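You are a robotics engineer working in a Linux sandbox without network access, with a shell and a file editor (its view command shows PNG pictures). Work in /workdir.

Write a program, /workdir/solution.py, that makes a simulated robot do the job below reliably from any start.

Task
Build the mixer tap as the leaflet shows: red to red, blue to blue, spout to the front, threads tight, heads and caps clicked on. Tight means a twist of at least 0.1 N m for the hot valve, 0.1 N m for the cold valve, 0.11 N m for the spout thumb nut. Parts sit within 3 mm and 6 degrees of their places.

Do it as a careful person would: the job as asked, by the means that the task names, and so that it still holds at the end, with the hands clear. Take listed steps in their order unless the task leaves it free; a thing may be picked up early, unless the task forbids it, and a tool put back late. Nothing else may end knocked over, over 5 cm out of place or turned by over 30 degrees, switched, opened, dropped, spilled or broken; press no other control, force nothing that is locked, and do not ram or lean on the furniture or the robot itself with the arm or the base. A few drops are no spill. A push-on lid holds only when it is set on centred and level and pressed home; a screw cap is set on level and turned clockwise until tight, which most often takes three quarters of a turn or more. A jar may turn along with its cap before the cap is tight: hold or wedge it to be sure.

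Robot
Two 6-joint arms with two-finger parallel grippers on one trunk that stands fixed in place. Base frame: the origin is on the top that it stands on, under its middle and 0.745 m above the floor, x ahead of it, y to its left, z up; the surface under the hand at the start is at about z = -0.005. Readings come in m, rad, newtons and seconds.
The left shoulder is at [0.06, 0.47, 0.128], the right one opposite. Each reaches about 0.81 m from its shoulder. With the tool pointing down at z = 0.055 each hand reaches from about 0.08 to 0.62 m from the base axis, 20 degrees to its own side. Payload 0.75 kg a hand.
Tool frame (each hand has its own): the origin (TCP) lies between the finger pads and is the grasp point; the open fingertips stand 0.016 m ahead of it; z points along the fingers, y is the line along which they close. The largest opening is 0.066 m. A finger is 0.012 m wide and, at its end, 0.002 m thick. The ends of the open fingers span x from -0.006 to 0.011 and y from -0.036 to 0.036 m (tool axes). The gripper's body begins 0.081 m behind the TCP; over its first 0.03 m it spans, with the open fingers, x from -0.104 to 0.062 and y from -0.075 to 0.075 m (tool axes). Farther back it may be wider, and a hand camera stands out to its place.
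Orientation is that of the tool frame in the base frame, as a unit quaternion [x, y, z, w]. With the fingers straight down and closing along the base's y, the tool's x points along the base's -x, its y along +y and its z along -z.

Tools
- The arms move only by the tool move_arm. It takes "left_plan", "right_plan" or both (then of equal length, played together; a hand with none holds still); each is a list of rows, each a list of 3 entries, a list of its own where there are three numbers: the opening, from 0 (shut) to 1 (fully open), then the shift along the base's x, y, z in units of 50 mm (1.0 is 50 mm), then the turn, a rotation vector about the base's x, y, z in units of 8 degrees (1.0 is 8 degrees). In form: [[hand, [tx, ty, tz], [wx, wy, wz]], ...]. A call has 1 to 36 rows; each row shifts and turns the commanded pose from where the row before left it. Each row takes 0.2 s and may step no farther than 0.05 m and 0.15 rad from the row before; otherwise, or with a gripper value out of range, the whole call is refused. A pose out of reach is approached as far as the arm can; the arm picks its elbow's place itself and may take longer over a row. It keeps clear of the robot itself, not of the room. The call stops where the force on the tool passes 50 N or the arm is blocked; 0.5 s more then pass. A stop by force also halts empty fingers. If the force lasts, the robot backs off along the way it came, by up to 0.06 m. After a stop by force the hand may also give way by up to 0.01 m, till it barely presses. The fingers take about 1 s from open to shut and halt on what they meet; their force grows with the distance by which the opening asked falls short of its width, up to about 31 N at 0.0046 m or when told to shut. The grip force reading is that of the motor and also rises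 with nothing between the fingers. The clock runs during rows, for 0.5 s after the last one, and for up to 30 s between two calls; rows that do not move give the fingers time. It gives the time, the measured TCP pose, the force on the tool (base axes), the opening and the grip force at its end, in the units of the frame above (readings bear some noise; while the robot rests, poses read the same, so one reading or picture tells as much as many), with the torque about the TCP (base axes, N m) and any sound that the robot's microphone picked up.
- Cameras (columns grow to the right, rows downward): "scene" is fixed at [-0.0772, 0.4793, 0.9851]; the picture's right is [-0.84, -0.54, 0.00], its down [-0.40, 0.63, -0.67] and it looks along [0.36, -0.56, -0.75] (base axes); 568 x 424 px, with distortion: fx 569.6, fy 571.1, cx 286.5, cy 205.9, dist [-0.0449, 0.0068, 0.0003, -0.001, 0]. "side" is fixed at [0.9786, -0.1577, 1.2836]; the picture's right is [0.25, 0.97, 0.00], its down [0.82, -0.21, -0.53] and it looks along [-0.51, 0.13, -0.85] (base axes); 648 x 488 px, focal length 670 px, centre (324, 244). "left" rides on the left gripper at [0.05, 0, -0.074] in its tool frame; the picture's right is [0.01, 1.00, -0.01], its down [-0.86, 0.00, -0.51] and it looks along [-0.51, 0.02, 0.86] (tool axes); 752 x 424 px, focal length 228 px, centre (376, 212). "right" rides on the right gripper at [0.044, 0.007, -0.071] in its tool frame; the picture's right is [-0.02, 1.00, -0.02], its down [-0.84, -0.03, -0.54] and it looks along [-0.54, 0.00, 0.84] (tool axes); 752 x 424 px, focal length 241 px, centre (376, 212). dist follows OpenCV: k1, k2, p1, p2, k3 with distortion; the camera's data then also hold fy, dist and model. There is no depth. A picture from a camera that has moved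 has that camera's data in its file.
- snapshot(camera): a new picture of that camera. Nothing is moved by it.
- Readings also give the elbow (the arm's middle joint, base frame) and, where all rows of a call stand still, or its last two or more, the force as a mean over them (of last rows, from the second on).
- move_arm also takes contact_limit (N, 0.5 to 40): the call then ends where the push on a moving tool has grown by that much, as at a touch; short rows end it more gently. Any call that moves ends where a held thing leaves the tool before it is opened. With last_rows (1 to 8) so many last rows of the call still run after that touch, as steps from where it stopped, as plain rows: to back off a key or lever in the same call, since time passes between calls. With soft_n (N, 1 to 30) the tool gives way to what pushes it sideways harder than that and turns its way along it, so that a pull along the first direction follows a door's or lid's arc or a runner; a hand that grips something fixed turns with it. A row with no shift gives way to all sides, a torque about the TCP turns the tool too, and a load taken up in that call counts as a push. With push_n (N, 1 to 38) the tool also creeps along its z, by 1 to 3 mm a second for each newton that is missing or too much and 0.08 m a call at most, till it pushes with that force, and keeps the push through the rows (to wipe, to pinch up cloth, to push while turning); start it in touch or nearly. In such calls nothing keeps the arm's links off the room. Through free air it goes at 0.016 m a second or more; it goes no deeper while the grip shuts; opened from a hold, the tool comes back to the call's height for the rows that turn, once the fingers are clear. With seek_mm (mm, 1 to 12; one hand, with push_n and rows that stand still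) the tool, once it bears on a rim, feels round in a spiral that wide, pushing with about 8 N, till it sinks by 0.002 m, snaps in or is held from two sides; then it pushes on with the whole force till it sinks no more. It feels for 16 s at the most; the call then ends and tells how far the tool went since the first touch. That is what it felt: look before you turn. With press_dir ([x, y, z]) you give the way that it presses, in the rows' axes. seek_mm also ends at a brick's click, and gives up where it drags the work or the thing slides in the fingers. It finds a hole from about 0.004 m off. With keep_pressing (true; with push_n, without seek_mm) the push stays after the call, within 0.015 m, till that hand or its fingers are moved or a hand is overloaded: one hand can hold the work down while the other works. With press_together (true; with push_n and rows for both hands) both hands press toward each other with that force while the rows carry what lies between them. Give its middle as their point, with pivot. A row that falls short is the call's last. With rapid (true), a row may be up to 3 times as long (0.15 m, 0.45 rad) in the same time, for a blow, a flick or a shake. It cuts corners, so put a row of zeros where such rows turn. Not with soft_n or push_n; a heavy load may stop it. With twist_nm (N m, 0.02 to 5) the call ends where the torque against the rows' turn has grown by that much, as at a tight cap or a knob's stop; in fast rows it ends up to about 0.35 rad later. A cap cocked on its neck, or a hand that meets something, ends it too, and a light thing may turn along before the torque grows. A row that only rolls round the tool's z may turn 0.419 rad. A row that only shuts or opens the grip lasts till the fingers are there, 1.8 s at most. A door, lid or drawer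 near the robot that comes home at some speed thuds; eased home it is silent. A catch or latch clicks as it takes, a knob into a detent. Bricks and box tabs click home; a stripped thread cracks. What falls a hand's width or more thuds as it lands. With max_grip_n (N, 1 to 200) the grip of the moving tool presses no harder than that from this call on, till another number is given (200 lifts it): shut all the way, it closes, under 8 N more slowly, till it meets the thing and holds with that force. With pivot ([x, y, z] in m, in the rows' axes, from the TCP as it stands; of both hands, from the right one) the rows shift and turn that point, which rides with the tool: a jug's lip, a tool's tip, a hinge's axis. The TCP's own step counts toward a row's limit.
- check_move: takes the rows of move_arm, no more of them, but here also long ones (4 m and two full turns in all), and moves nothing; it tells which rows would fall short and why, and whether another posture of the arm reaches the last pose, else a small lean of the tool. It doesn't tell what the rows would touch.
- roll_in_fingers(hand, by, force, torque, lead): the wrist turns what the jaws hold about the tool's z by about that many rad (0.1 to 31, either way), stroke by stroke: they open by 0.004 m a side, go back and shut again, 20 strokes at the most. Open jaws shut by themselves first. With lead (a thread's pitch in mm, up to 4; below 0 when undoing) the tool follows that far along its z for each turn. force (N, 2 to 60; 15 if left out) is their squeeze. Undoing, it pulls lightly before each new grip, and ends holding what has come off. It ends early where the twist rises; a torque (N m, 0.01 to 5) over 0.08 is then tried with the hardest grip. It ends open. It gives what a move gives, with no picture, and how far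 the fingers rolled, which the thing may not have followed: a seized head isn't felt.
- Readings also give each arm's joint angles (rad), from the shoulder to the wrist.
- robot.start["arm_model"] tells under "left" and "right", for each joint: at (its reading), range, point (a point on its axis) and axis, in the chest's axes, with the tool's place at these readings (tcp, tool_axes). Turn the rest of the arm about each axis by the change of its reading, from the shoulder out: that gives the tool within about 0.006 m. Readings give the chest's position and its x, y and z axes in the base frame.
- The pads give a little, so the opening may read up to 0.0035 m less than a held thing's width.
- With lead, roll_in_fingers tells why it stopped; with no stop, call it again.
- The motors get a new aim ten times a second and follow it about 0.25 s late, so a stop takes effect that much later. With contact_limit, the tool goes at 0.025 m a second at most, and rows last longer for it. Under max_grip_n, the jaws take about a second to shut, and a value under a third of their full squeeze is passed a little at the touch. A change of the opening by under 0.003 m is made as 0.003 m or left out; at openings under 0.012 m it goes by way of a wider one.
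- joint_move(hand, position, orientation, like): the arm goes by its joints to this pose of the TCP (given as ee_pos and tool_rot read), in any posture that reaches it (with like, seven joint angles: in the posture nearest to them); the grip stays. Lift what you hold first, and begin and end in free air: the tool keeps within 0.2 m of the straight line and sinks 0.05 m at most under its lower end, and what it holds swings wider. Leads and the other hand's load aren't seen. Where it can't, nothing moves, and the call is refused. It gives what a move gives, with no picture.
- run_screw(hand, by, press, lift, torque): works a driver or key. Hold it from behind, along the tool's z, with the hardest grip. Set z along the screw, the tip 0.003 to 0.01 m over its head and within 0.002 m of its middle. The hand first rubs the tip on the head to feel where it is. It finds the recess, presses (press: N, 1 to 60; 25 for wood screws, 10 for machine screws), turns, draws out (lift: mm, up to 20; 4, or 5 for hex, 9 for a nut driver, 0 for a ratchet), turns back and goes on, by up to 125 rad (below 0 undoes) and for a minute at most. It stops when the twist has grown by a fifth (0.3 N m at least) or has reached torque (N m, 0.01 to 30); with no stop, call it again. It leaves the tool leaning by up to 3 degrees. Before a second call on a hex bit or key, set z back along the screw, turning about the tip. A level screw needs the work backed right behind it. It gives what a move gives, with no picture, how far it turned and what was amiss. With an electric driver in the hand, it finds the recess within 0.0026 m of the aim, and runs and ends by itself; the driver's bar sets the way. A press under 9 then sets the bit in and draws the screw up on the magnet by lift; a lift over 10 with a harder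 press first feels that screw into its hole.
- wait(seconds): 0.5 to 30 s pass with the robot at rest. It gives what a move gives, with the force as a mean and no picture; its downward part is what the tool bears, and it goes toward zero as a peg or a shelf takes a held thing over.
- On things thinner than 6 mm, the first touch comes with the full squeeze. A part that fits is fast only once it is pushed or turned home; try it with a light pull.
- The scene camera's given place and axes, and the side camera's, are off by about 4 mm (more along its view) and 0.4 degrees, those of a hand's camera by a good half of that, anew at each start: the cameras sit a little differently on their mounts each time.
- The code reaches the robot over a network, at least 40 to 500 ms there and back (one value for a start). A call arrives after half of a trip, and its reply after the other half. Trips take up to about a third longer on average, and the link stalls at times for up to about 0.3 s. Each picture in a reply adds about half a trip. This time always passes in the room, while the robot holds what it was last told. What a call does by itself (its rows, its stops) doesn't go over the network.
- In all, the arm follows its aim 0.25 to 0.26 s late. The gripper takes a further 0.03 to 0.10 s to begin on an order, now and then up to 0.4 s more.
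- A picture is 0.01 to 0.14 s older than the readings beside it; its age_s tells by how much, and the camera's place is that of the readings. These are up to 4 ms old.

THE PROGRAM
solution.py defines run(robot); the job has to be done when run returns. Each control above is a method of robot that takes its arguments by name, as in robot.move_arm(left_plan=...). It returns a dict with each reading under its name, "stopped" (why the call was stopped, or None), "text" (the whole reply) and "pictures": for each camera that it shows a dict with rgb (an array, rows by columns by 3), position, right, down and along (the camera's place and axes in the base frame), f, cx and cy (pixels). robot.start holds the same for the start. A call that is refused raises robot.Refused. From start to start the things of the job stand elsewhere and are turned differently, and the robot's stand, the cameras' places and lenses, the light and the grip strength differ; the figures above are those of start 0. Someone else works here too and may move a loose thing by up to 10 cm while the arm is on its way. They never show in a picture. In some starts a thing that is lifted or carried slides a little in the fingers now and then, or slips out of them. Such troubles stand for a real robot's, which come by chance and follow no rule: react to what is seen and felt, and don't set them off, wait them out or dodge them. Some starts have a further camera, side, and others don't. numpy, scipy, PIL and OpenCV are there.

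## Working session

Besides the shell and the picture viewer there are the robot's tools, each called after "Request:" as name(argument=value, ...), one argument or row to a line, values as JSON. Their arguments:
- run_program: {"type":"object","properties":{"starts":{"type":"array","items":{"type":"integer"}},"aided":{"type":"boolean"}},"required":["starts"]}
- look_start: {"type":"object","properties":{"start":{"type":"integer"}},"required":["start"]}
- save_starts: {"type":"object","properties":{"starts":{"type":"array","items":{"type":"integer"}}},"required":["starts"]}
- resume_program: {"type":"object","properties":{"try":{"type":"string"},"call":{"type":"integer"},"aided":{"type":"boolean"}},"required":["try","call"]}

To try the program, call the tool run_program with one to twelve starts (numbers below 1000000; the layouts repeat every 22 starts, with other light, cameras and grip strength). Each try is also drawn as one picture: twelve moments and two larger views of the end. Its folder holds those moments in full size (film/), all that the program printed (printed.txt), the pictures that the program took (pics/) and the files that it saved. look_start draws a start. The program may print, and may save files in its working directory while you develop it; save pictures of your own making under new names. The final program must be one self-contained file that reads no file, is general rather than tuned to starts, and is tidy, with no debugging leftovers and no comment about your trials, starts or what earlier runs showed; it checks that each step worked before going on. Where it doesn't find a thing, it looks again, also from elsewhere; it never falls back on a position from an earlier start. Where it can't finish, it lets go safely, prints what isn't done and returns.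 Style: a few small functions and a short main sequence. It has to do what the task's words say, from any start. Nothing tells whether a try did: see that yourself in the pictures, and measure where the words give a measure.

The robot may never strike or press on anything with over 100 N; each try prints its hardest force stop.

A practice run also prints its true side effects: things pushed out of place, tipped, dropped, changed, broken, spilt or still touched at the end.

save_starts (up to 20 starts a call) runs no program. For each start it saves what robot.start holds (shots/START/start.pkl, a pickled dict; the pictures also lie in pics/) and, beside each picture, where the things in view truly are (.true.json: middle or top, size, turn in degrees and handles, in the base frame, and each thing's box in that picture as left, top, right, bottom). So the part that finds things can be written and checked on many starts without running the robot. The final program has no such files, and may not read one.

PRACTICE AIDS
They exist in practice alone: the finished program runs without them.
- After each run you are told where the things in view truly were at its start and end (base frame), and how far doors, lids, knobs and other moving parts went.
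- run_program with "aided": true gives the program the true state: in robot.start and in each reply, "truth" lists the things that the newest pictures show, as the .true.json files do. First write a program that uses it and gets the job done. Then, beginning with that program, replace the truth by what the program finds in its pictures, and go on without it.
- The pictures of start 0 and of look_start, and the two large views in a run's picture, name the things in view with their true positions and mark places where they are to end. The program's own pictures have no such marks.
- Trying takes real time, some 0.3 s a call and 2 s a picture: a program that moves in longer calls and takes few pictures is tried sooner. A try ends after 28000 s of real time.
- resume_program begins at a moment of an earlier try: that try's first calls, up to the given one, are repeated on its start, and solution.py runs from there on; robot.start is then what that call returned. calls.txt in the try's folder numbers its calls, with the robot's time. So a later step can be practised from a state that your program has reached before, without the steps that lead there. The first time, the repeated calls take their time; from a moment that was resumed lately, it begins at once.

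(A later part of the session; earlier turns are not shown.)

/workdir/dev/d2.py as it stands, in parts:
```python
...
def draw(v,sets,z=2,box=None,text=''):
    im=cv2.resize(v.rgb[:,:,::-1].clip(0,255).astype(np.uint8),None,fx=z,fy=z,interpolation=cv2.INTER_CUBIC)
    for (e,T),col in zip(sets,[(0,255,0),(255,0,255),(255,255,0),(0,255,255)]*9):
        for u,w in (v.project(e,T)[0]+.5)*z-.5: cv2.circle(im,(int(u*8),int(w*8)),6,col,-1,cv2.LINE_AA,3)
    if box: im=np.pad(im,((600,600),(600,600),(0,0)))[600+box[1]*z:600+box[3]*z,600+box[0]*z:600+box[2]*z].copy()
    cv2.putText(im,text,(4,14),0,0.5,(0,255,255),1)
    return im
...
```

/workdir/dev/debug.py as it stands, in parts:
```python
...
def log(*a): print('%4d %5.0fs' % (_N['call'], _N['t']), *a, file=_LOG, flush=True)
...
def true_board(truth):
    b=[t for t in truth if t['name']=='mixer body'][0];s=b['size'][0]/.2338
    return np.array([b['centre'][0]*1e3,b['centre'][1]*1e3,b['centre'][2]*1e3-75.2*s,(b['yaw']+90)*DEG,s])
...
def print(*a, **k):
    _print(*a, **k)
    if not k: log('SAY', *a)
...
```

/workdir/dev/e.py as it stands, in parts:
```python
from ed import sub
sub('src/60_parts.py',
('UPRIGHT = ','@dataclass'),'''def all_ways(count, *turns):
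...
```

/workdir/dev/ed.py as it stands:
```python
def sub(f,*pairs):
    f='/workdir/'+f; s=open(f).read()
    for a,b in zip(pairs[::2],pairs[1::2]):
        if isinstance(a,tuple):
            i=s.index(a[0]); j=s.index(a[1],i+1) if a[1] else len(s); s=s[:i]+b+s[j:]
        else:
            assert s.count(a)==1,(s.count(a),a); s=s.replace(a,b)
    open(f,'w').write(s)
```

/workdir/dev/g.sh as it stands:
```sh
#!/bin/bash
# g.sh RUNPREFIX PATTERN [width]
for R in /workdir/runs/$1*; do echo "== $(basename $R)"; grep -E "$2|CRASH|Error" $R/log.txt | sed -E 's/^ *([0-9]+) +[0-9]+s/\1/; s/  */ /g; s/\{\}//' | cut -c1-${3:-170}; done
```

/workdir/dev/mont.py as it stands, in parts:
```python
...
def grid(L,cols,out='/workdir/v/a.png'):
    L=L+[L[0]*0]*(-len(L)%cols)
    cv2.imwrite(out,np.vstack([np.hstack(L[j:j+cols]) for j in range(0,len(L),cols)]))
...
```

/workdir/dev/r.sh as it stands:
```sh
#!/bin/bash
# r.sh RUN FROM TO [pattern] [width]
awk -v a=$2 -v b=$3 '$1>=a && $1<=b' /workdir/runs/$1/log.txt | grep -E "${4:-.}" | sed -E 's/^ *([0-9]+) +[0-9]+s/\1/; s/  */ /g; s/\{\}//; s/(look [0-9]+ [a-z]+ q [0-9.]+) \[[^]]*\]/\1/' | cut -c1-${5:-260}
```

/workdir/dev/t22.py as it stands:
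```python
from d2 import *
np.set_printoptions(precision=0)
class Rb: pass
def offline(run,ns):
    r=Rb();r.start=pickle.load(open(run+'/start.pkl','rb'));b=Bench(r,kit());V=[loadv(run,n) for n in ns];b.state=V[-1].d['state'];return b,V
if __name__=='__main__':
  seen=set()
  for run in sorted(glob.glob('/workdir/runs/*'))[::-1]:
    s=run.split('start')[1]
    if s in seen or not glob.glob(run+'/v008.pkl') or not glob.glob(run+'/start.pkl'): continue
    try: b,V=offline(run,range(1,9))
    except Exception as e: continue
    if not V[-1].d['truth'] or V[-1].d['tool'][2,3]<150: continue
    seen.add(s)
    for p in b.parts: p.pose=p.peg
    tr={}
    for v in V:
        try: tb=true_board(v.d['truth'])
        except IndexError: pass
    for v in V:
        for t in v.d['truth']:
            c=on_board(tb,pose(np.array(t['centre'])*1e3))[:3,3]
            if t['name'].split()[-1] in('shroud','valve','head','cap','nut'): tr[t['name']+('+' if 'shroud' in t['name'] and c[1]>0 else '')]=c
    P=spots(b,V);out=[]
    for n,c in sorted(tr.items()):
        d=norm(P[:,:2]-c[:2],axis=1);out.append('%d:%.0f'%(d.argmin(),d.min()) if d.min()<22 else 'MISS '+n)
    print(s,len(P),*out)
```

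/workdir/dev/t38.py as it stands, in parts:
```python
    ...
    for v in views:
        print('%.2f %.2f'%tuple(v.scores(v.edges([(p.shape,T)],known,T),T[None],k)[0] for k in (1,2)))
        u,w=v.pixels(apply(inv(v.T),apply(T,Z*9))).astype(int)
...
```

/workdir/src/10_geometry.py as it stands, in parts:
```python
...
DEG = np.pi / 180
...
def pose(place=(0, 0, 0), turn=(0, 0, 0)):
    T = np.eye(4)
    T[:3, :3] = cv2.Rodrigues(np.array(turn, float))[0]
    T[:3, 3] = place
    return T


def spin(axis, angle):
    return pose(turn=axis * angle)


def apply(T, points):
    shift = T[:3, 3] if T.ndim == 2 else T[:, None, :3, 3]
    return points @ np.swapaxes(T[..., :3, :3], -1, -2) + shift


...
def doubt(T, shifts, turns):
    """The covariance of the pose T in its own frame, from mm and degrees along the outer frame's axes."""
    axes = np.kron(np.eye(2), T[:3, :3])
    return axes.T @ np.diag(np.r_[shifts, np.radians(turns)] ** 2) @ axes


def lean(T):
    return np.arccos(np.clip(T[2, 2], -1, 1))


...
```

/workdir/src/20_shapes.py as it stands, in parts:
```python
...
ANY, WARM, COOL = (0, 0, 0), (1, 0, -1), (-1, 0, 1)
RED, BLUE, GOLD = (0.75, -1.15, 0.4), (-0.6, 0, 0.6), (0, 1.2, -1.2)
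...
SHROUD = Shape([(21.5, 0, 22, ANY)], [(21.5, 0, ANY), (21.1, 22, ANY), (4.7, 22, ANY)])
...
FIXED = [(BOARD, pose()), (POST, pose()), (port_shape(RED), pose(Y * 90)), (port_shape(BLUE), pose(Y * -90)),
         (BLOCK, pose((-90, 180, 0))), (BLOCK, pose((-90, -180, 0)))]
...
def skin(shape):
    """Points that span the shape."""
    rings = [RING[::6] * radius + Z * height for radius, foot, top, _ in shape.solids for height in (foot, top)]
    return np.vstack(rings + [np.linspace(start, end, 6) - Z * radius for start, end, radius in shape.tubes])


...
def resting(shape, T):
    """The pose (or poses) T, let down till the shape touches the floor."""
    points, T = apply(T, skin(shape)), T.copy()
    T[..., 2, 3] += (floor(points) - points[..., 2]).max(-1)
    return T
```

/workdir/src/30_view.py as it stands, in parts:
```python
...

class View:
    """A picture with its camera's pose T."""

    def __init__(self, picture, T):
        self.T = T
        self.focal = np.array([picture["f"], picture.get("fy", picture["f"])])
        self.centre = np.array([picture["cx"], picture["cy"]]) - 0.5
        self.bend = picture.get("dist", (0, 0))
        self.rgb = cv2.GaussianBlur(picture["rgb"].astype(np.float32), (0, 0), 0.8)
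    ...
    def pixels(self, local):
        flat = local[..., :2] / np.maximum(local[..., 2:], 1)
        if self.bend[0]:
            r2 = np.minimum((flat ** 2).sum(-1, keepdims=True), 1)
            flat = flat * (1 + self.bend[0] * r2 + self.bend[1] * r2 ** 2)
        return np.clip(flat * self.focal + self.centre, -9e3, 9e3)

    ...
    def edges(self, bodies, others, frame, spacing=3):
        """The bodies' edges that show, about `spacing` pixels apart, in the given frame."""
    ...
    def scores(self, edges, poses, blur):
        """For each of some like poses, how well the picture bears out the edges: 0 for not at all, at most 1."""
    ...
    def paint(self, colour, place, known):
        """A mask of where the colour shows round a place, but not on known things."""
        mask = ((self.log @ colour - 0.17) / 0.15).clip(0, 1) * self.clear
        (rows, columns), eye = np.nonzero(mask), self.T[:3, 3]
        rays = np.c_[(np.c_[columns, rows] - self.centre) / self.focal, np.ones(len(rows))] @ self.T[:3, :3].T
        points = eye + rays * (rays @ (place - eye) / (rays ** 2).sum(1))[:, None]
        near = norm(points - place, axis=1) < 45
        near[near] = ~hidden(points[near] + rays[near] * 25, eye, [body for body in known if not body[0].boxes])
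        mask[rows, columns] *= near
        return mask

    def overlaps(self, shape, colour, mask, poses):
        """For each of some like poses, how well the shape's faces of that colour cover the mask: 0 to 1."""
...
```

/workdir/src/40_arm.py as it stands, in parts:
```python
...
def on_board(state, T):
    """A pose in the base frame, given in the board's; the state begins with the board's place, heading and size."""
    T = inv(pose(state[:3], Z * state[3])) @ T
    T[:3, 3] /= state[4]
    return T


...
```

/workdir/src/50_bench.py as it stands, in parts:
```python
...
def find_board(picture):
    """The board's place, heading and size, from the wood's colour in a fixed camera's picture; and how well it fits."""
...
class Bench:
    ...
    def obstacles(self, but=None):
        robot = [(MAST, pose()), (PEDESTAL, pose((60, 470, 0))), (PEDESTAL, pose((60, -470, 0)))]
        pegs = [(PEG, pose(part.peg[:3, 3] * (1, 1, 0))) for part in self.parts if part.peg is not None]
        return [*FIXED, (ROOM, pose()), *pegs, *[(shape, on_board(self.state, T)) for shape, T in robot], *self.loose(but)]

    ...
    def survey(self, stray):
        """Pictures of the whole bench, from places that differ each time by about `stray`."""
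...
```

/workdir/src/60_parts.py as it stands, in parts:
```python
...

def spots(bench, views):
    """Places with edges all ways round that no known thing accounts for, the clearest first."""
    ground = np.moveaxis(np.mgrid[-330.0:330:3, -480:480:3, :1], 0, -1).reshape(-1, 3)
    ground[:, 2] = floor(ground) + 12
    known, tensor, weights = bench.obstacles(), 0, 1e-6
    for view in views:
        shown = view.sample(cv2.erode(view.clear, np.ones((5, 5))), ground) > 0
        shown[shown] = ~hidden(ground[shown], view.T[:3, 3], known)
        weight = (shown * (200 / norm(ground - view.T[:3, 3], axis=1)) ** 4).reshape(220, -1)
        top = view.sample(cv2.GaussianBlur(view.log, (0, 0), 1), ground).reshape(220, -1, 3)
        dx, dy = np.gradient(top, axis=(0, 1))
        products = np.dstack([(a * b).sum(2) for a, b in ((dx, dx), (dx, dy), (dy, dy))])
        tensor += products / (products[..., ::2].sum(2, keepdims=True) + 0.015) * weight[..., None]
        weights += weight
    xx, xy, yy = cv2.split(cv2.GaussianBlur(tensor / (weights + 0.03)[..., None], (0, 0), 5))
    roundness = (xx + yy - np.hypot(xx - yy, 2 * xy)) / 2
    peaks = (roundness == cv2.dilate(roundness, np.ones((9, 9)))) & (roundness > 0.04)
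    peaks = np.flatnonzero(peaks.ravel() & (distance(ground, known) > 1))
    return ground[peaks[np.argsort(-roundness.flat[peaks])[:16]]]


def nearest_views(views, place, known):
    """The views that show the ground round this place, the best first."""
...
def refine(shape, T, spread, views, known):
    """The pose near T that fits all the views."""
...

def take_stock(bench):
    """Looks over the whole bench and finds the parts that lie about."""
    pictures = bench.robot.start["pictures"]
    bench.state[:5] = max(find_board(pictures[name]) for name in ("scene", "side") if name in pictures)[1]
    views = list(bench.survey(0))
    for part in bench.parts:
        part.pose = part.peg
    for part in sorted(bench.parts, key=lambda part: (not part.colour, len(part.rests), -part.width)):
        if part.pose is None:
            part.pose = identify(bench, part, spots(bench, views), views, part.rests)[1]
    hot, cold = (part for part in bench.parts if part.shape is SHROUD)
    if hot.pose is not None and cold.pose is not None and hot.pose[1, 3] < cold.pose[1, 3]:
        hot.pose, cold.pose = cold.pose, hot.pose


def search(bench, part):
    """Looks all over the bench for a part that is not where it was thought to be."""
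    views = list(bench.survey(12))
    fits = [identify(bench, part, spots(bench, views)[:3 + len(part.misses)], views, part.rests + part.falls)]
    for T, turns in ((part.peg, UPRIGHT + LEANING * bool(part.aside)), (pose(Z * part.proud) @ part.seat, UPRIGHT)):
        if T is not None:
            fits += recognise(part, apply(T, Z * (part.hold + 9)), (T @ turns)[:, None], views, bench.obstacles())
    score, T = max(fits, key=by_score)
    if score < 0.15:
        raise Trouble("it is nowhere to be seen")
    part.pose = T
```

View /workdir/v/a.png

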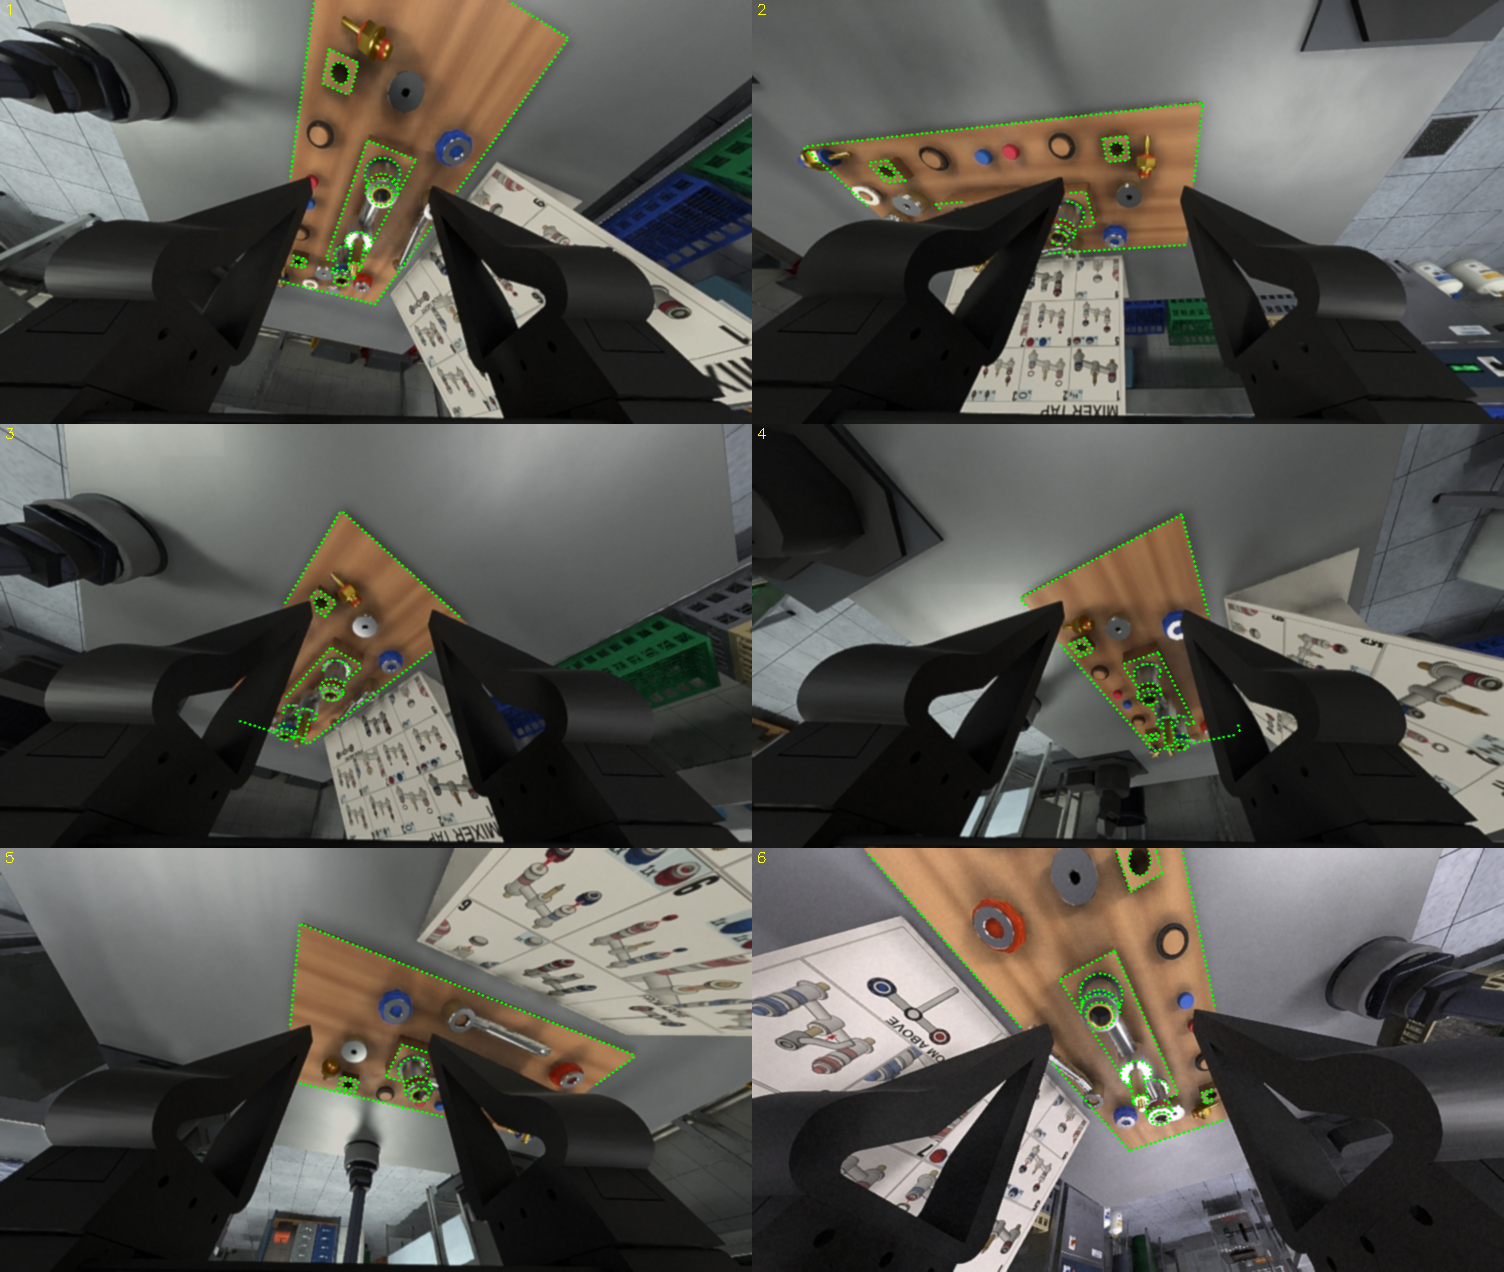

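```bash
cd /workdir/dev && dev=1 && ./r.sh 044_start20 0 40 "IDENT" 150; cat > t40.py <<'E'
from t22 import *
run='/workdir/runs/044_start20'
b,V=offline(run,range(1,11))
for p in b.parts: p.pose=p.peg
p=b.parts[2];known=b.obstacles();P=spots(b,V);print(P)
pl=P[norm(P[:,:2]-(-75,221),axis=1).argmin()]
views=nearest_views(V,pl,known)[:3];L=[];M=[]
T0=resting(p.shape,pose((-74.8,220.8,12.9),Z*166*DEG)@spin(Y,105*DEG)@pose(-Z*30))
T=refine(p.shape,T0,doubt(T0,(2,2,2),[10]*3),views,known)
print(T[:3,3],lean(T)/DEG,np.arctan2(T[1,2],T[0,2])/DEG)
for v in views:
    m=v.paint(RED,pl,known)
    print('%.2f %.2f'%tuple(v.scores(v.edges([(p.shape,T)],known,T),T[None],k)[0] for k in (1,2)),'%.2f'%v.overlaps(p.shape,RED,m,T[None])[0],m.sum())
    u,w=v.pixels(apply(inv(v.T),apply(T,Z*25))).astype(int)
    L.append(draw(v,[(v.edges([(p.shape,T)],FIXED,pose(),3),pose())],5,(u-45,w-45,u+45,w+45),str(v.n)))
    r=v.log@RED; print('median',round(float(np.median(r[max(0,w-45):w+45,u-45:u+45])),2),'max',round(float(r[max(0,w-45):w+45,u-45:u+45].max()),2))
    v.rgb=np.dstack([r*400,m*255,m*0]);M.append(draw(v,[],5,(u-45,w-45,u+45,w+45)))
grid(L+M,3)
E
python t40.py
```

```text
36 IDENT hot head 16 1 0.75 [64.0 -193.1 -0.5 lean 0.0 to 144] 2s
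36 IDENT cold head 16 1 0.69 [80.6 153.5 -1.0 lean 0.0 to 90] 2s
36 IDENT hot cap 16 1 0.23 [-47.2 217.8 0.1 lean 0.0 to 132] 1s
36 IDENT cold cap 16 1 0.79 [-95.8 -22.7 -0.9 lean 0.0 to 127] 1s
36 IDENT hot valve 16 72 0.35 [-98.1 7.7 8.1 lean 58.1 to 102] 32s
36 IDENT cold valve 16 72 0.54 [-117.1 -286.1 20.2 lean 104.5 to 92] 10s
36 IDENT hot shroud 16 1 0.65 [-10.5 190.2 -0.2 lean 0.0 to 104] 5s
36 IDENT cold shroud 16 1 0.62 [-28.6 -194.7 0.0 lean 0.0 to -66] 4s
36 IDENT thumb nut 16 1 0.48 [6.9 -257.6 0.9 lean 0.0 to -133] 4s
[[  63. -195.   12.]
 [-120. -267.   12.]
 [  84.  156.   12.]
 [ -60.  216.   12.]
 [ -18.  192.   12.]
 [ -36. -198.   12.]
 [ -96.  -21.   12.]
 [   6. -264.   12.]
 [ -21. -270.   12.]
 [ 168. -240.    0.]
 [-180.  417.    0.]
 [ 123. -291.   12.]
 [-222. -438.    0.]
 [-123.  291.   12.]
 [-213. -333.    0.]
 [  12. -162.   12.]]
[-45. 217.  21.] 104.89437819811091 170.67062428978753
0.41 0.35 0.84 169.4208212852481
median 0.08 max 0.63
0.30 0.19 0.73 81.5494402249656
median 0.09 max 0.5
0.23 0.18 0.68 64.76202281316141
median 0.08 max 0.48
```

View /workdir/v/a.png

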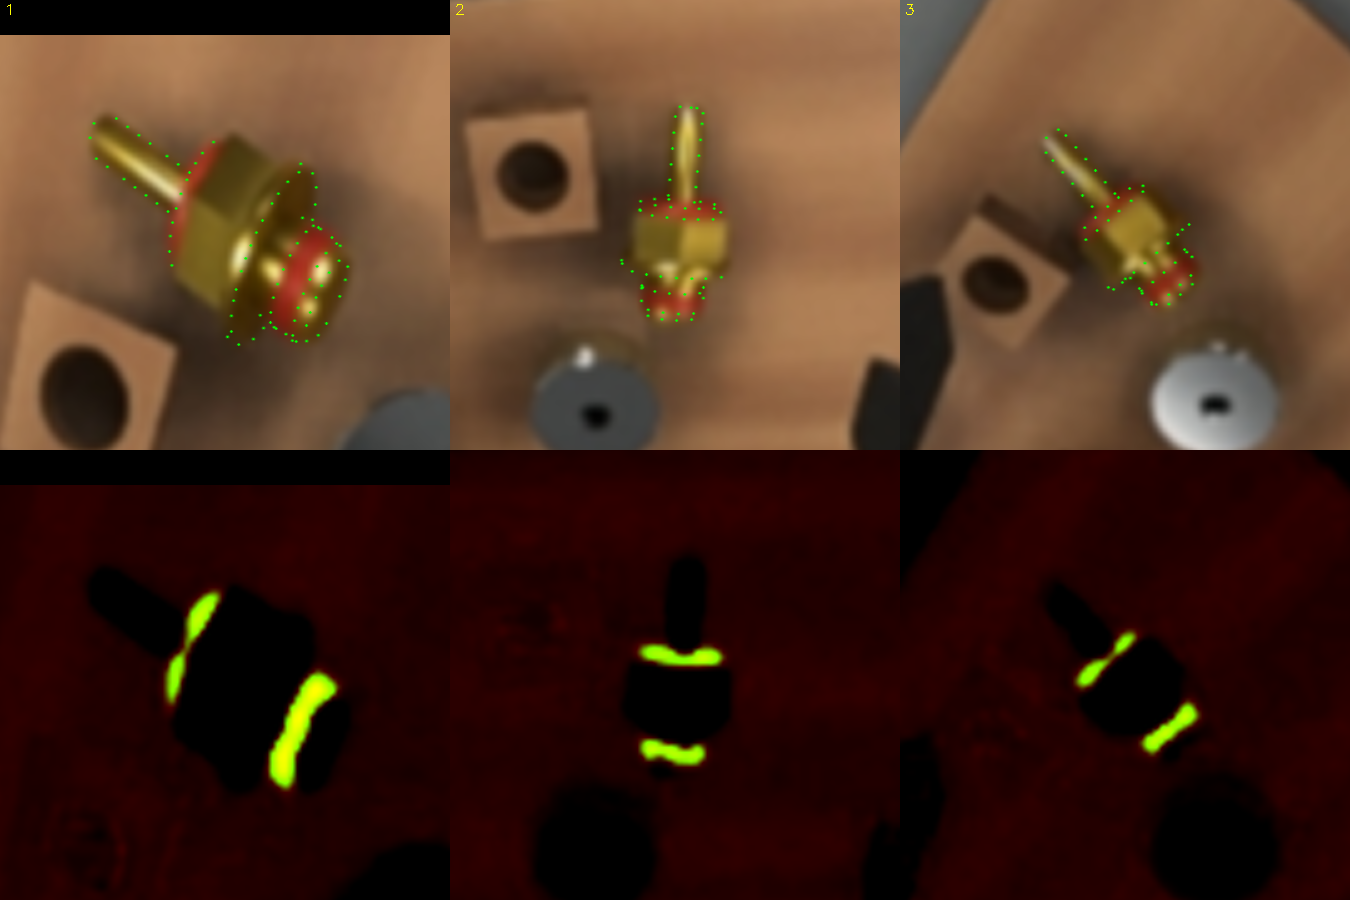

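```bash
cd /workdir/dev && python - <<'E'
from ed import sub
sub('src/30_view.py',
"mask = ((self.log @ colour - 0.17) / 0.15).clip(0, 1) * self.clear","mask = tinted(self.log, colour) * self.clear",
"class View:",'''def tinted(log_rgb, colour):
    return ((log_rgb @ colour - 0.17) / 0.15).clip(0, 1)


class View:''')
sub('src/60_parts.py',
'''def spots(bench, views):
    """Places with edges all ways round that no known thing accounts for, the clearest first."""''',
'''def spots(bench, views, colour):
    """Places with that colour, or with edges all ways round, that no known thing accounts for; the clearest first."""''',
"""        weights += weight
""","""        tensor += (tinted(top, colour or ANY) * weight)[..., None] * (2, 0, 2)
        weights += weight
""",
("def take_stock","    for T, turns in"),
'''def sort_out(bench, views):
    """Finds the parts that lie about. The plainest come first, so that they no longer mislead."""
    loose = [part for part in bench.parts if part.peg is None and part.pose is not part.seat]
    for part in loose:
        part.pose = None
    for enough, part in product((0.42, 0.33), sorted(loose, key=lambda part: (not part.colour, len(part.rests), -part.width))):
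        if part.pose is None:
            score, T = identify(bench, part, spots(bench, views, part.colour), views, part.rests)
            part.pose = T if score > enough else None
    shrouds = [part for part in loose if part.shape is SHROUD and part.pose is not None]
    for part, T in zip(shrouds, sorted((part.pose for part in shrouds), key=lambda T: -T[1, 3])):
        part.pose = T


def take_stock(bench):
    pictures = bench.robot.start["pictures"]
    bench.state[:5] = max(find_board(pictures[name]) for name in ("scene", "side") if name in pictures)[1]
    for part in bench.parts:
        part.pose = part.peg
    sort_out(bench, list(bench.survey(0)))


def search(bench, part):
    """Looks all over the bench for a part that is not where it was thought to be."""
    views = list(bench.survey(12))
    if len(part.misses) > 1:
        sort_out(bench, views)
    part.pose = None
    fits = [identify(bench, part, spots(bench, views, part.colour)[:3 + len(part.misses)], views, part.rests + part.falls)]
''')
E
cat > t39.py <<'E'
# offline stock-taking on recorded first surveys
from t22 import *
seen=set();old=identify;S={}
def identify(b,p,P,*a):
    r=old(b,p,P,*a);S.setdefault(p.name,[]).append('%.2f'%r[0]+('' if r[1] is None else '(%d:%.0f)'%min(enumerate(norm(P[:,:2]-apply(r[1],Z*p.hold)[:2],axis=1)),key=itemgetter(1))));return r
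for run in sorted(glob.glob('/workdir/runs/'+sys.argv[2]+'*'))[::-1][int(sys.argv[1])::2]:
    b,V=offline(run,range(1,11));t0=time.time();S.clear()
    for p in b.parts: p.pose=p.peg
    for v in V:
        try: tb=true_board(v.d['truth'])
        except IndexError: pass
    tr=[(t['name'],on_board(tb,pose(np.array(t['centre'])*1e3))[:3,3]) for v in V for t in v.d['truth']]
    sort_out(b,V);out=[]
    for p in b.parts:
        if p.peg is None:
            C=[c for n,c in tr if n.split()[-1]==p.name.split()[-1] and (not p.colour or n[:3]==p.name[:3])]
            out.append('/'.join(S[p.name]))
            if p.pose is None or not C: out.append('NONE '+p.name);continue
            m=apply(p.pose,Z*skin(p.shape)[:,2].max()/2);e=min(norm((m-c)[:2]) for c in C)
            if e>6: out.append('BAD %s %.0f'%(p.name,e))
    print(run[-11:],*out,'%.0fs'%(time.time()-t0))
E
(timeout 560 python t39.py 0 '04[34]' & timeout 560 python t39.py 1 '04[34]'; wait); ./g.sh 044 "FEEL|SAY"
```

```text
== 044_start11
330 FEEL False 32 [ 2.5 -0.1 -1.4]
778 SAY cold shroud: it is not where it should be
895 FEEL True 2 [ 0.3 -0.2 -2.9]
1532 SAY The tap is built.
== 044_start13
780 FEEL False 32 [5.2 0.4 1.8]
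1117 SAY thumb nut: it is not where it should be
1485 SAY The tap is built.
== 044_start16
1389 SAY The tap is built.
== 044_start19
813 FEEL True 1 [ 0.2 -0.7 -2.6]
820 FEEL True 4 [ 0. -0.2 -2.1]
967 FEEL False 32 [1.4 0.3 0.4]
986 FEEL True 1 [ 0.7 1.1 -3.2]
995 FEEL True 1 [ 0.7 0.9 -3.2]
1212 FEEL True 28 [-3.7 0.4 -2.8]
1232 FEEL True 15 [ 0.4 0.2 -2.3]
1238 FEEL True 1 [-0.5 0.1 -2. ]
1576 SAY The tap is built.
== 044_start20
248 SAY hot valve: it is not where it should be
296 SAY hot valve: it is not where it should be
344 SAY hot valve: it is not where it should be
391 SAY hot valve: it is not where it should be
441 SAY hot valve: it is not where it should be
481 SAY hot valve: it is nowhere to be seen
545 SAY hot valve: it is not on its thread
569 SAY hot valve: the fingers missed it
580 SAY Not done: hot valve, cold valve, hot shroud, cold shroud, hot head, cold head, hot cap, cold cap, bearing, spout, thumb nut
== 044_start8
150 SAY hot seal: it is not down on the port
932 FEEL False 32 [ 1. 0.7 -0. ]
963 FEEL True 12 [ 0.2 0.5 -2.2]
969 FEEL True 3 [ 1.1 0.9 -2.2]
1040 FEEL True 1 [ 0.2 -0.6 -3. ]
1266 FEEL True 1 [-0.6 1.6 -4.6]
1279 FEEL True 5 [ 0.2 0.2 -4. ]
1635 SAY The tap is built.Traceback (most recent call last):
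  File "/workdir/dev/t39.py", line 17, in <module>
    out.append('/'.join(S[p.name]))
                        ~^^^^^^^^
KeyError: 'hot valve'
Traceback (most recent call last):
  File "/workdir/dev/t39.py", line 17, in <module>
    out.append('/'.join(S[p.name]))
                        ~^^^^^^^^
KeyError: 'hot valve'
```

```bash
cd /workdir/dev && sed -i 's/^for run in sorted/import d2;d2.identify=identify\nfor run in sorted/' t39.py && (timeout 570 python t39.py 0 '04[34]' & timeout 570 python t39.py 1 '04[34]'; wait)
```

```text
044_start20 0.59(0:16) 0.55(0:9) 0.66(0:8) 0.62(0:8) 0.75(0:2) 0.69(0:2) 0.84(0:1) 0.79(0:1) 0.47(0:7) 50s
044_start16 0.63(0:1) 0.56(0:15) 0.72(0:4) 0.61(0:3) 0.74(0:3) 0.70(0:4) 0.89(0:1) 0.78(0:1) 0.57(0:15) 53s
044_start11 0.45(0:10) 0.60(0:13) 0.67(0:9) 0.65(0:14) 0.69(0:5) 0.63(0:3) 0.79(0:1) 0.86(0:1) 0.42(3:14)/0.42(3:14) 52s
043_start16 0.65(0:1) 0.57(0:15) 0.70(0:4) 0.65(0:1) 0.74(0:3) 0.69(0:4) 0.88(0:1) 0.78(0:1) 0.49(0:15) 49s
043_start13 0.59(0:12) 0.47(0:12) 0.73(1:9) 0.68(0:5) 0.78(0:5) 0.66(0:4) 0.78(0:1) 0.75(0:1) 0.30(4:20)/0.29(4:20) NONE thumb nut 55s
043_start11 0.47(0:10) 0.60(0:13) 0.66(0:11) 0.59(0:5) 0.68(0:5) 0.66(0:1) 0.80(0:1) 0.86(0:1) 0.48(3:13) 42s
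/044_start8 0.58(0:11) 0.49(0:6) 0.78(1:11) 0.63(0:6) 0.72(0:3) 0.60(0:3) 0.89(0:1) 0.83(0:2) 0.49(0:12) 51s
044_start19 0.65(0:10) 0.52(0:11) 0.81(0:9) 0.70(0:9) 0.75(0:3) 0.67(0:4) 0.87(0:2) 0.80(0:2) 0.52(0:13) 48s
044_start13 0.62(0:12) 0.46(0:12) 0.71(1:10) 0.70(0:5) 0.76(0:2) 0.65(0:3) 0.79(0:1) 0.77(0:1) 0.26(4:23)/0.29(13:9) NONE thumb nut 57s
/043_start8 0.58(0:11) 0.47(0:3) 0.77(1:8) 0.62(0:6) 0.73(0:3) 0.60(0:3) 0.89(0:3) 0.83(0:2) 0.54(1:16) 51s
043_start14 0.50(0:14) 0.61(0:6) 0.70(0:6) 0.67(1:8) 0.75(0:4) 0.67(0:3) 0.90(0:1) 0.86(0:1) 0.59(1:8) 49s
043_start12 0.41(0:10)/0.42(0:10) 0.57(0:14) 0.70(2:7) 0.69(2:5) 0.76(0:2) 0.63(0:3) 0.85(0:2) 0.79(0:2) 0.58(1:12) 56s
```

```bash
cd /workdir/dev && P="PLAN|inspect|sink|FEEL|TRUE|sight|SAY|PRESS|!"; ./r.sh 044_start8 120 200 "$P" 150; echo; ./r.sh 044_start8 865 1000 "$P" 170; echo; ./r.sh 044_start8 1235 1290 "$P" 230
```

```text
150 PRESS hot seal 3.1 F 24 
150 SAY hot seal: it is not down on the port
157 sight [-2.0 86.5 98.5 lean 4.0 to -102] -> [-0.0 90.2 96.7 lean 4.1 to -102] q 0.84 hot seal

866 sight [-0.2 -89.7 99.7 lean 1.1 to -131] -> [0.0 -90.2 99.0 lean 0.5 to -3] q 0.75 cold shroud
866 TRUE cold shroud [ 1.2 -90.6 109.6] foot 98.8 tilt 0 yaw 142
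866 PLAN hot head [89.9 -188.8 -0.9 lean 0.1 to 14] cost 2.3 right hand [5.0 0.0 -5.0 lean 30.0 to 180] q [0.3 0.6 1.5 0.6 1.3 1.1] to [0.0 90.0 127.0 lean 0.0 to 0] 1.8s
871 sight [89.9 -188.8 -0.9 lean 0.1 to 14] -> [90.2 -189.1 -0.4 lean 0.0 to 0] q 0.80 hot head
873 sight [90.2 -189.1 -0.4 lean 0.0 to 0] -> [90.2 -189.2 0.0 lean 0.0 to 0] q 0.78 hot head
881 inspect [5.9 -0.1 -5.7 lean 30.0 to 179] -> [5.7 0.0 -6.0 lean 30.0 to 179] q 0.69 0.69 open 47.6 at [87.1 -189.8 40.6 lean 1.0 to 13]
887 inspect [5.7 0.0 -6.0 lean 30.0 to 179] -> [5.8 0.1 -6.3 lean 30.0 to 179] q 0.67 0.67 open 47.6 at [-0.3 90.6 169.3 lean 1.2 to 69]
893 inspect [5.8 0.1 -6.3 lean 30.0 to 179] -> [5.8 0.1 -6.3 lean 30.0 to 179] q 0.71 0.68 open 47.6 at [0.3 89.7 148.0 lean 0.4 to -70]
900 sink -0.1 -0.5 17.4 | 0.3 -0.1 14.2 | 0.4 0.0 11.4 | 0.3 0.2 10.6 | 0.5 0.2 10.3 | -0.6 -0.9 11.3
932 FEEL False 32 [ 1. 0.7 -0. ]
934 inspect [5.8 0.1 -6.3 lean 30.0 to 179] -> [5.9 0.0 -6.9 lean 30.0 to 179] q 0.71 0.80 open 47.6 at [-0.9 90.5 167.7 lean 0.1 to -82]
939 inspect [5.9 0.0 -6.9 lean 30.0 to 179] -> [5.9 0.1 -6.9 lean 30.0 to 179] q 0.69 0.69 open 47.6 at [-1.0 90.2 149.9 lean 0.2 to -43]
951 sink 0.2 0.4 18.1 | 0.2 0.1 13.1 | 0.3 0.2 10.2 | 0.4 0.2 9.9 | 0.4 0.2 9.2 | -0.3 -1.4 11.0
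963 FEEL True 12 [ 0.2 0.5 -2.2]
966 sink 0.0 0.0 8.8 | -0.1 -0.0 8.7 | -0.1 -0.0 8.7 | -1.4 -0.2 11.6
969 FEEL True 3 [ 1.1 0.9 -2.2]
972 sink 0.0 0.0 9.4 | -0.0 0.1 9.1 | 0.5 0.0 8.8 | -0.2 -0.7 8.8
976 sight [-0.4 89.2 135.8 lean 2.2 to -119] -> [-0.2 88.9 136.6 lean 2.5 to -127] q 0.77 hot head
976 TRUE hot head [ 0.4 89.6 151.8] foot 135.6 tilt 2 yaw 58
999 ! move_arm ['heard: snap']
1000 PRESS hot head 1.1 F 25 snap
1000 PLAN cold head [75.4 158.9 0.3 lean 0.0 to -30] cost 3.0 left hand [7.1 0.0 -3.5 lean 40.0 to 180] q [-0.5 0.6 1.5 -0.8 1.2 -1.2] to [0.0 -90.0 127.0 lean 0.0 to 0] 

1245 inspect [3.9 0.1 -11.9 lean 20.0 to -180] -> [3.4 0.4 -11.8 lean 20.1 to -179] q 0.50 0.50 open 35.9 at [101.1 63.5 37.2 lean 1.5 to -81]
1252 inspect [3.4 0.4 -11.8 lean 20.1 to -179] -> [4.2 0.6 -11.6 lean 20.0 to -179] q 0.59 0.61 open 35.9 at [-1.1 1.5 168.0 lean 0.2 to -11]
1257 inspect [4.2 0.6 -11.6 lean 20.0 to -179] -> [4.2 0.7 -11.6 lean 20.0 to -178] q 0.70 0.57 open 35.9 at [-0.6 -0.5 139.5 lean 0.3 to 39]
1265 sink -0.3 -0.1 40.1 | 0.2 1.1 39.7 | 0.1 1.1 39.8 | -1.7 -2.8 39.1
1266 FEEL True 1 [-0.6 1.6 -4.6]
1274 sink 0.0 0.0 34.4 | 0.2 0.3 30.8 | 0.3 0.3 28.6 | 0.4 0.5 25.8 | 0.3 0.7 21.4 | 0.7 1.1 18.4 | 0.7 1.1 15.6 | 0.6 1.1 13.3 | 0.8 0.8 13.1
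1279 FEEL True 5 [ 0.2 0.2 -4. ]
1284 sink 0.0 0.0 9.1 | 0.1 0.2 6.5 | 0.2 0.3 4.8 | 0.0 0.3 2.5 | 0.1 0.2 -0.2 | 0.1 0.2 -0.2
1288 sight [-0.9 0.1 94.4 lean 1.5 to -131] -> [1.1 -0.2 93.3 lean 2.1 to 178] q 0.61 spout
1288 TRUE spout [-69.9 -0. 124.3] foot 91.4 tilt 2 yaw 0
```

```bash
cd /workdir/dev && cat sk.py; python sk.py 039 040 043 044 | cut -c1-900; P="PLAN|sink|FEEL|TRUE|SAY|PRESS|!"; ./r.sh 044_start19 900 1030 "$P" 200; echo;  ./r.sh 044_start13 715 830 "$P" 200; echo;  ./r.sh 044_start11 260 360 "$P|inspect" 200
```

```text
import glob,sys
R={}
for run in sorted(sum((glob.glob(f'/workdir/runs/{a}*') for a in sys.argv[1:]),[])):
    for l in open(run+'/log.txt'):
        if ' PLAN ' in l: w=l.split('PLAN ')[1].split(' [')[0].split()[-1];R.setdefault(w,[]).append([])
        if ' sink ' in l: R[w][-1].append(min(float(s.split()[-1]) for s in l.split('sink')[1].split('|')))
for k,v in R.items(): print(k,*['/'.join('%.1f'%x for x in a[:4]) for a in v if a])
seal 1.3 0.8 0.1 -0.4 -0.6 0.4 0.7 0.4 2.2 1.2 0.8 1.7 1.2 0.7 1.9 1.6 2.4 2.5 2.0 1.4 1.6 0.4 0.3 0.2 1.2 1.2 0.8 1.5 0.8 1.0 0.8 0.5 0.4 2.7 0.8 1.0 0.3 0.3 0.6 0.4 0.7 1.3 1.7
valve 1.6 1.1 1.5 0.7 0.3 0.1 1.3 0.8 13.2/14.2/12.8/14.7 13.4/13.9/12.8/13.4 15.9/14.0/14.3/13.0 8.7/8.3/0.4 0.6 0.9 1.5 0.4 1.0 -0.2 0.5 0.2 -0.8 2.6 0.7 8.9/8.8/4.5/4.8 -0.7 -0.3 22.9/19.4/18.4/19.0 -0.0 1.3 7.3/-0.3 -0.6 -1.0 0.8 -1.0 -0.2 0.8 0.6 0.9 0.9 1.4
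shroud 1.6 -0.2 0.2 -0.6 -0.7 -0.9 -0.7 -0.5 0.3 -0.5 -0.3 0.4 0.1 -1.0 0.3 0.7 -0.2 0.3 9.4 -0.0 -0.2 0.6 1.0 0.4 0.6 0.9 0.7 0.6 0.3 0.9 0.1 0.4
head 8.4 0.6 0.8 0.6 8.3 8.9 1.6 2.1 16.2/-1.2 -0.1 8.1 0.8 8.7 1.4 11.8/17.7/18.0/3.7 16.3/16.8/14.3/16.3 17.3/16.9/16.2/17.2 15.8/16.3/10.7/9.7 8.0 9.0 1.4 15.7/14.9/16.3/17.4 10.0/8.4 9.1 -1.8 18.2/17.3/16.9/17.0 0.6 7.8/2.0 0.7 8.3/7.8 4.3 2.0 0.6 0.1 9.8/9.7/8.7 1.3 10.3/9.2/8.7/8.8 8.6/8.4
cap 0.7 2.5 0.8 0.7 0.3 -0.0 3.8/3.2/3.4/0.1 0.5 0.7 0.6 1.3 0.2 -0.1 1.0 0.6 1.3 0.6 1.1/5.0/1.2 1.3 0.8 1.5/1.2 0.8 0.2 -0.6 -0.1 0.4 0.8 0.7 1.3/0.9/0.9/0.7 0.7 0.5 -0.4 0.6
bearing 0.5 -0.6 0.1 0.7 -0.7 -0.3 -0.3 0.7 -0.1 0.6 -0.1 0.3 0.6 -0.1 -0.1 0.6
spout 38.3/-1.2 0.3 -0.6 0.1 -0.5 -1.0 1.1 7.0 1.1 8.8 39.1/39.1/39.4/39.0 41.0/41.3/41.0/28.8 41.5/41.2/40.5/40.2 -0.4 -0.1 0.5 37.9/25.1/11.3/-0.4 39.1/13.1/-0.2
nut 1.3 0.8 -1.3 -0.1 -0.0 -0.3 1.2/1.3/1.1/1.3 0.7 -0.1 0.8 0.7 0.2 1.5 0.4 -0.2
903 ! move_arm ['heard: snap']
904 PRESS cold head 0.1 F 20 snap
904 PLAN hot cap [-100.5 -32.1 -0.9 lean 0.0 to 108] cost 2.6 right hand [1.3 0.0 -6.3 lean 20.0 to 180] q [ 1.3 0.5 1.7 -0.2 1.4 -0.6] to [0.0 90.0 150.0 lean 0.0 to 0] 2.5s
935 sink 0.1 0.2 4.5 | 0.3 0.2 1.4 | 0.4 0.1 1.4 | 0.4 0.3 1.4 | 0.5 0.4 1.3 | 0.6 0.5 1.4 | 0.1 -0.8 3.3
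967 FEEL False 32 [1.4 0.3 0.4]
985 sink 0.1 0.0 2.6 | 0.1 0.1 1.0 | 0.1 0.1 1.0 | 0.1 0.2 1.0 | 0.2 0.3 0.9 | 0.3 0.3 0.9 | 0.4 0.4 0.9 | 0.5 0.4 0.9 | -0.7 -1.6 4.3
986 FEEL True 1 [ 0.7 1.1 -3.2]
994 sink 0.0 0.0 1.1 | 0.2 0.4 1.0 | 0.3 0.4 1.0 | 0.4 0.2 1.0 | 0.6 0.4 0.9 | 0.6 0.5 0.9 | 0.7 0.5 0.9 | 0.7 0.5 0.9 | -0.5 -1.6 4.1
995 FEEL True 1 [ 0.7 0.9 -3.2]
997 sink 0.0 0.0 0.9 | 0.0 0.0 0.9 | 0.4 0.3 0.7
1001 TRUE hot cap [ 0.5 89.5 157.4] foot 150.0 tilt 1 yaw 97
1001 PLAN hot cap [0.1 89.5 157.9 lean 0.3 to 167] cost 1.9 left hand [-2.5 0.0 -7.0 lean 0.0 to 180] q [-1.1 0.6 0.8 0. 1.7 -0.1] to [0.0 90.0 150.0 lean 0.0 to 0] 1.7s
1029 sink 0.1 0.3 5.4 | 0.4 -0.7 5.5 | 0.4 -0.7 0.8 | -0.3 0.4 0.7

748 sink 0.4 -0.1 15.8 | 0.0 0.5 13.3 | 0.1 1.0 11.8 | 0.2 1.4 8.6 | -0.0 1.5 8.3 | -2.4 -0.0 14.7
780 FEEL False 32 [5.2 0.4 1.8]
794 sink -0.4 -0.0 17.0 | -0.9 -0.1 13.9 | -0.8 0.6 13.1 | -1.1 0.8 8.5 | -0.4 1.3 7.8 | -1.5 0.5 8.8
798 TRUE hot head [ -1.4 94.4 153.1] foot 137.1 tilt 17 yaw -78
798 PLAN hot head [-2.3 94.9 134.7 lean 5.3 to 99] cost 0.8 left hand [0.1 0.0 -6.8 lean 10.0 to 180] q [-1.1 0.4 1.2 0. 1.7 0.1] to [0.0 90.0 127.0 lean 0.0 to 0] 2.0s

260 PRESS cold seal -0.1 F 26 
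260 PLAN hot valve [-96.2 202.4 18.8 lean 101.0 to 117] cost 3.4 left hand [23.0 0.0 6.0 lean 90.0 to 180] q [-1.3 0. 2.3 0.1 0.6 -0.3] to [0.0 90.0 88.4 lean 0.0 to 0] 1.1s
276 inspect [22.9 0.0 5.8 lean 90.1 to -180] -> [23.1 0.2 5.4 lean 89.8 to -179] q 0.57 0.57 open 30.0 at [-97.3 202.9 64.3 lean 105.1 to 116]
281 inspect [23.1 0.2 5.4 lean 89.8 to -179] -> [23.1 0.2 5.9 lean 89.8 to -180] q 0.57 0.57 open 30.0 at [1.6 89.1 128.9 lean 0.2 to 53]
285 inspect [23.1 0.2 5.9 lean 89.8 to -180] -> [23.0 0.4 6.0 lean 89.8 to -179] q 0.65 0.59 open 30.0 at [-0.2 89.6 103.9 lean 0.2 to 174]
298 sink 0.1 0.5 10.4 | -0.2 0.6 9.5 | -1.2 0.0 8.1 | -1.2 0.0 7.3 | -1.0 0.0 7.5
330 FEEL False 32 [ 2.5 -0.1 -1.4]
332 inspect [23.0 0.4 6.0 lean 89.8 to -179] -> [23.0 0.3 6.1 lean 89.6 to -179] q 0.55 0.55 open 30.0 at [-0.9 90.7 109.0 lean 1.3 to -67]
337 inspect [23.0 0.3 6.1 lean 89.6 to -179] -> [23.0 0.3 5.7 lean 89.0 to -180] q 0.65 0.61 open 30.0 at [0.4 89.5 103.4 lean 0.2 to 177]
342 sink 0.2 0.2 8.7 | 0.1 0.1 5.4 | 0.2 -0.1 1.7 | 0.5 0.6 -0.3
346 TRUE hot valve [ 0.2 89.9 117.7] foot 87.8 tilt 0 yaw -90
```

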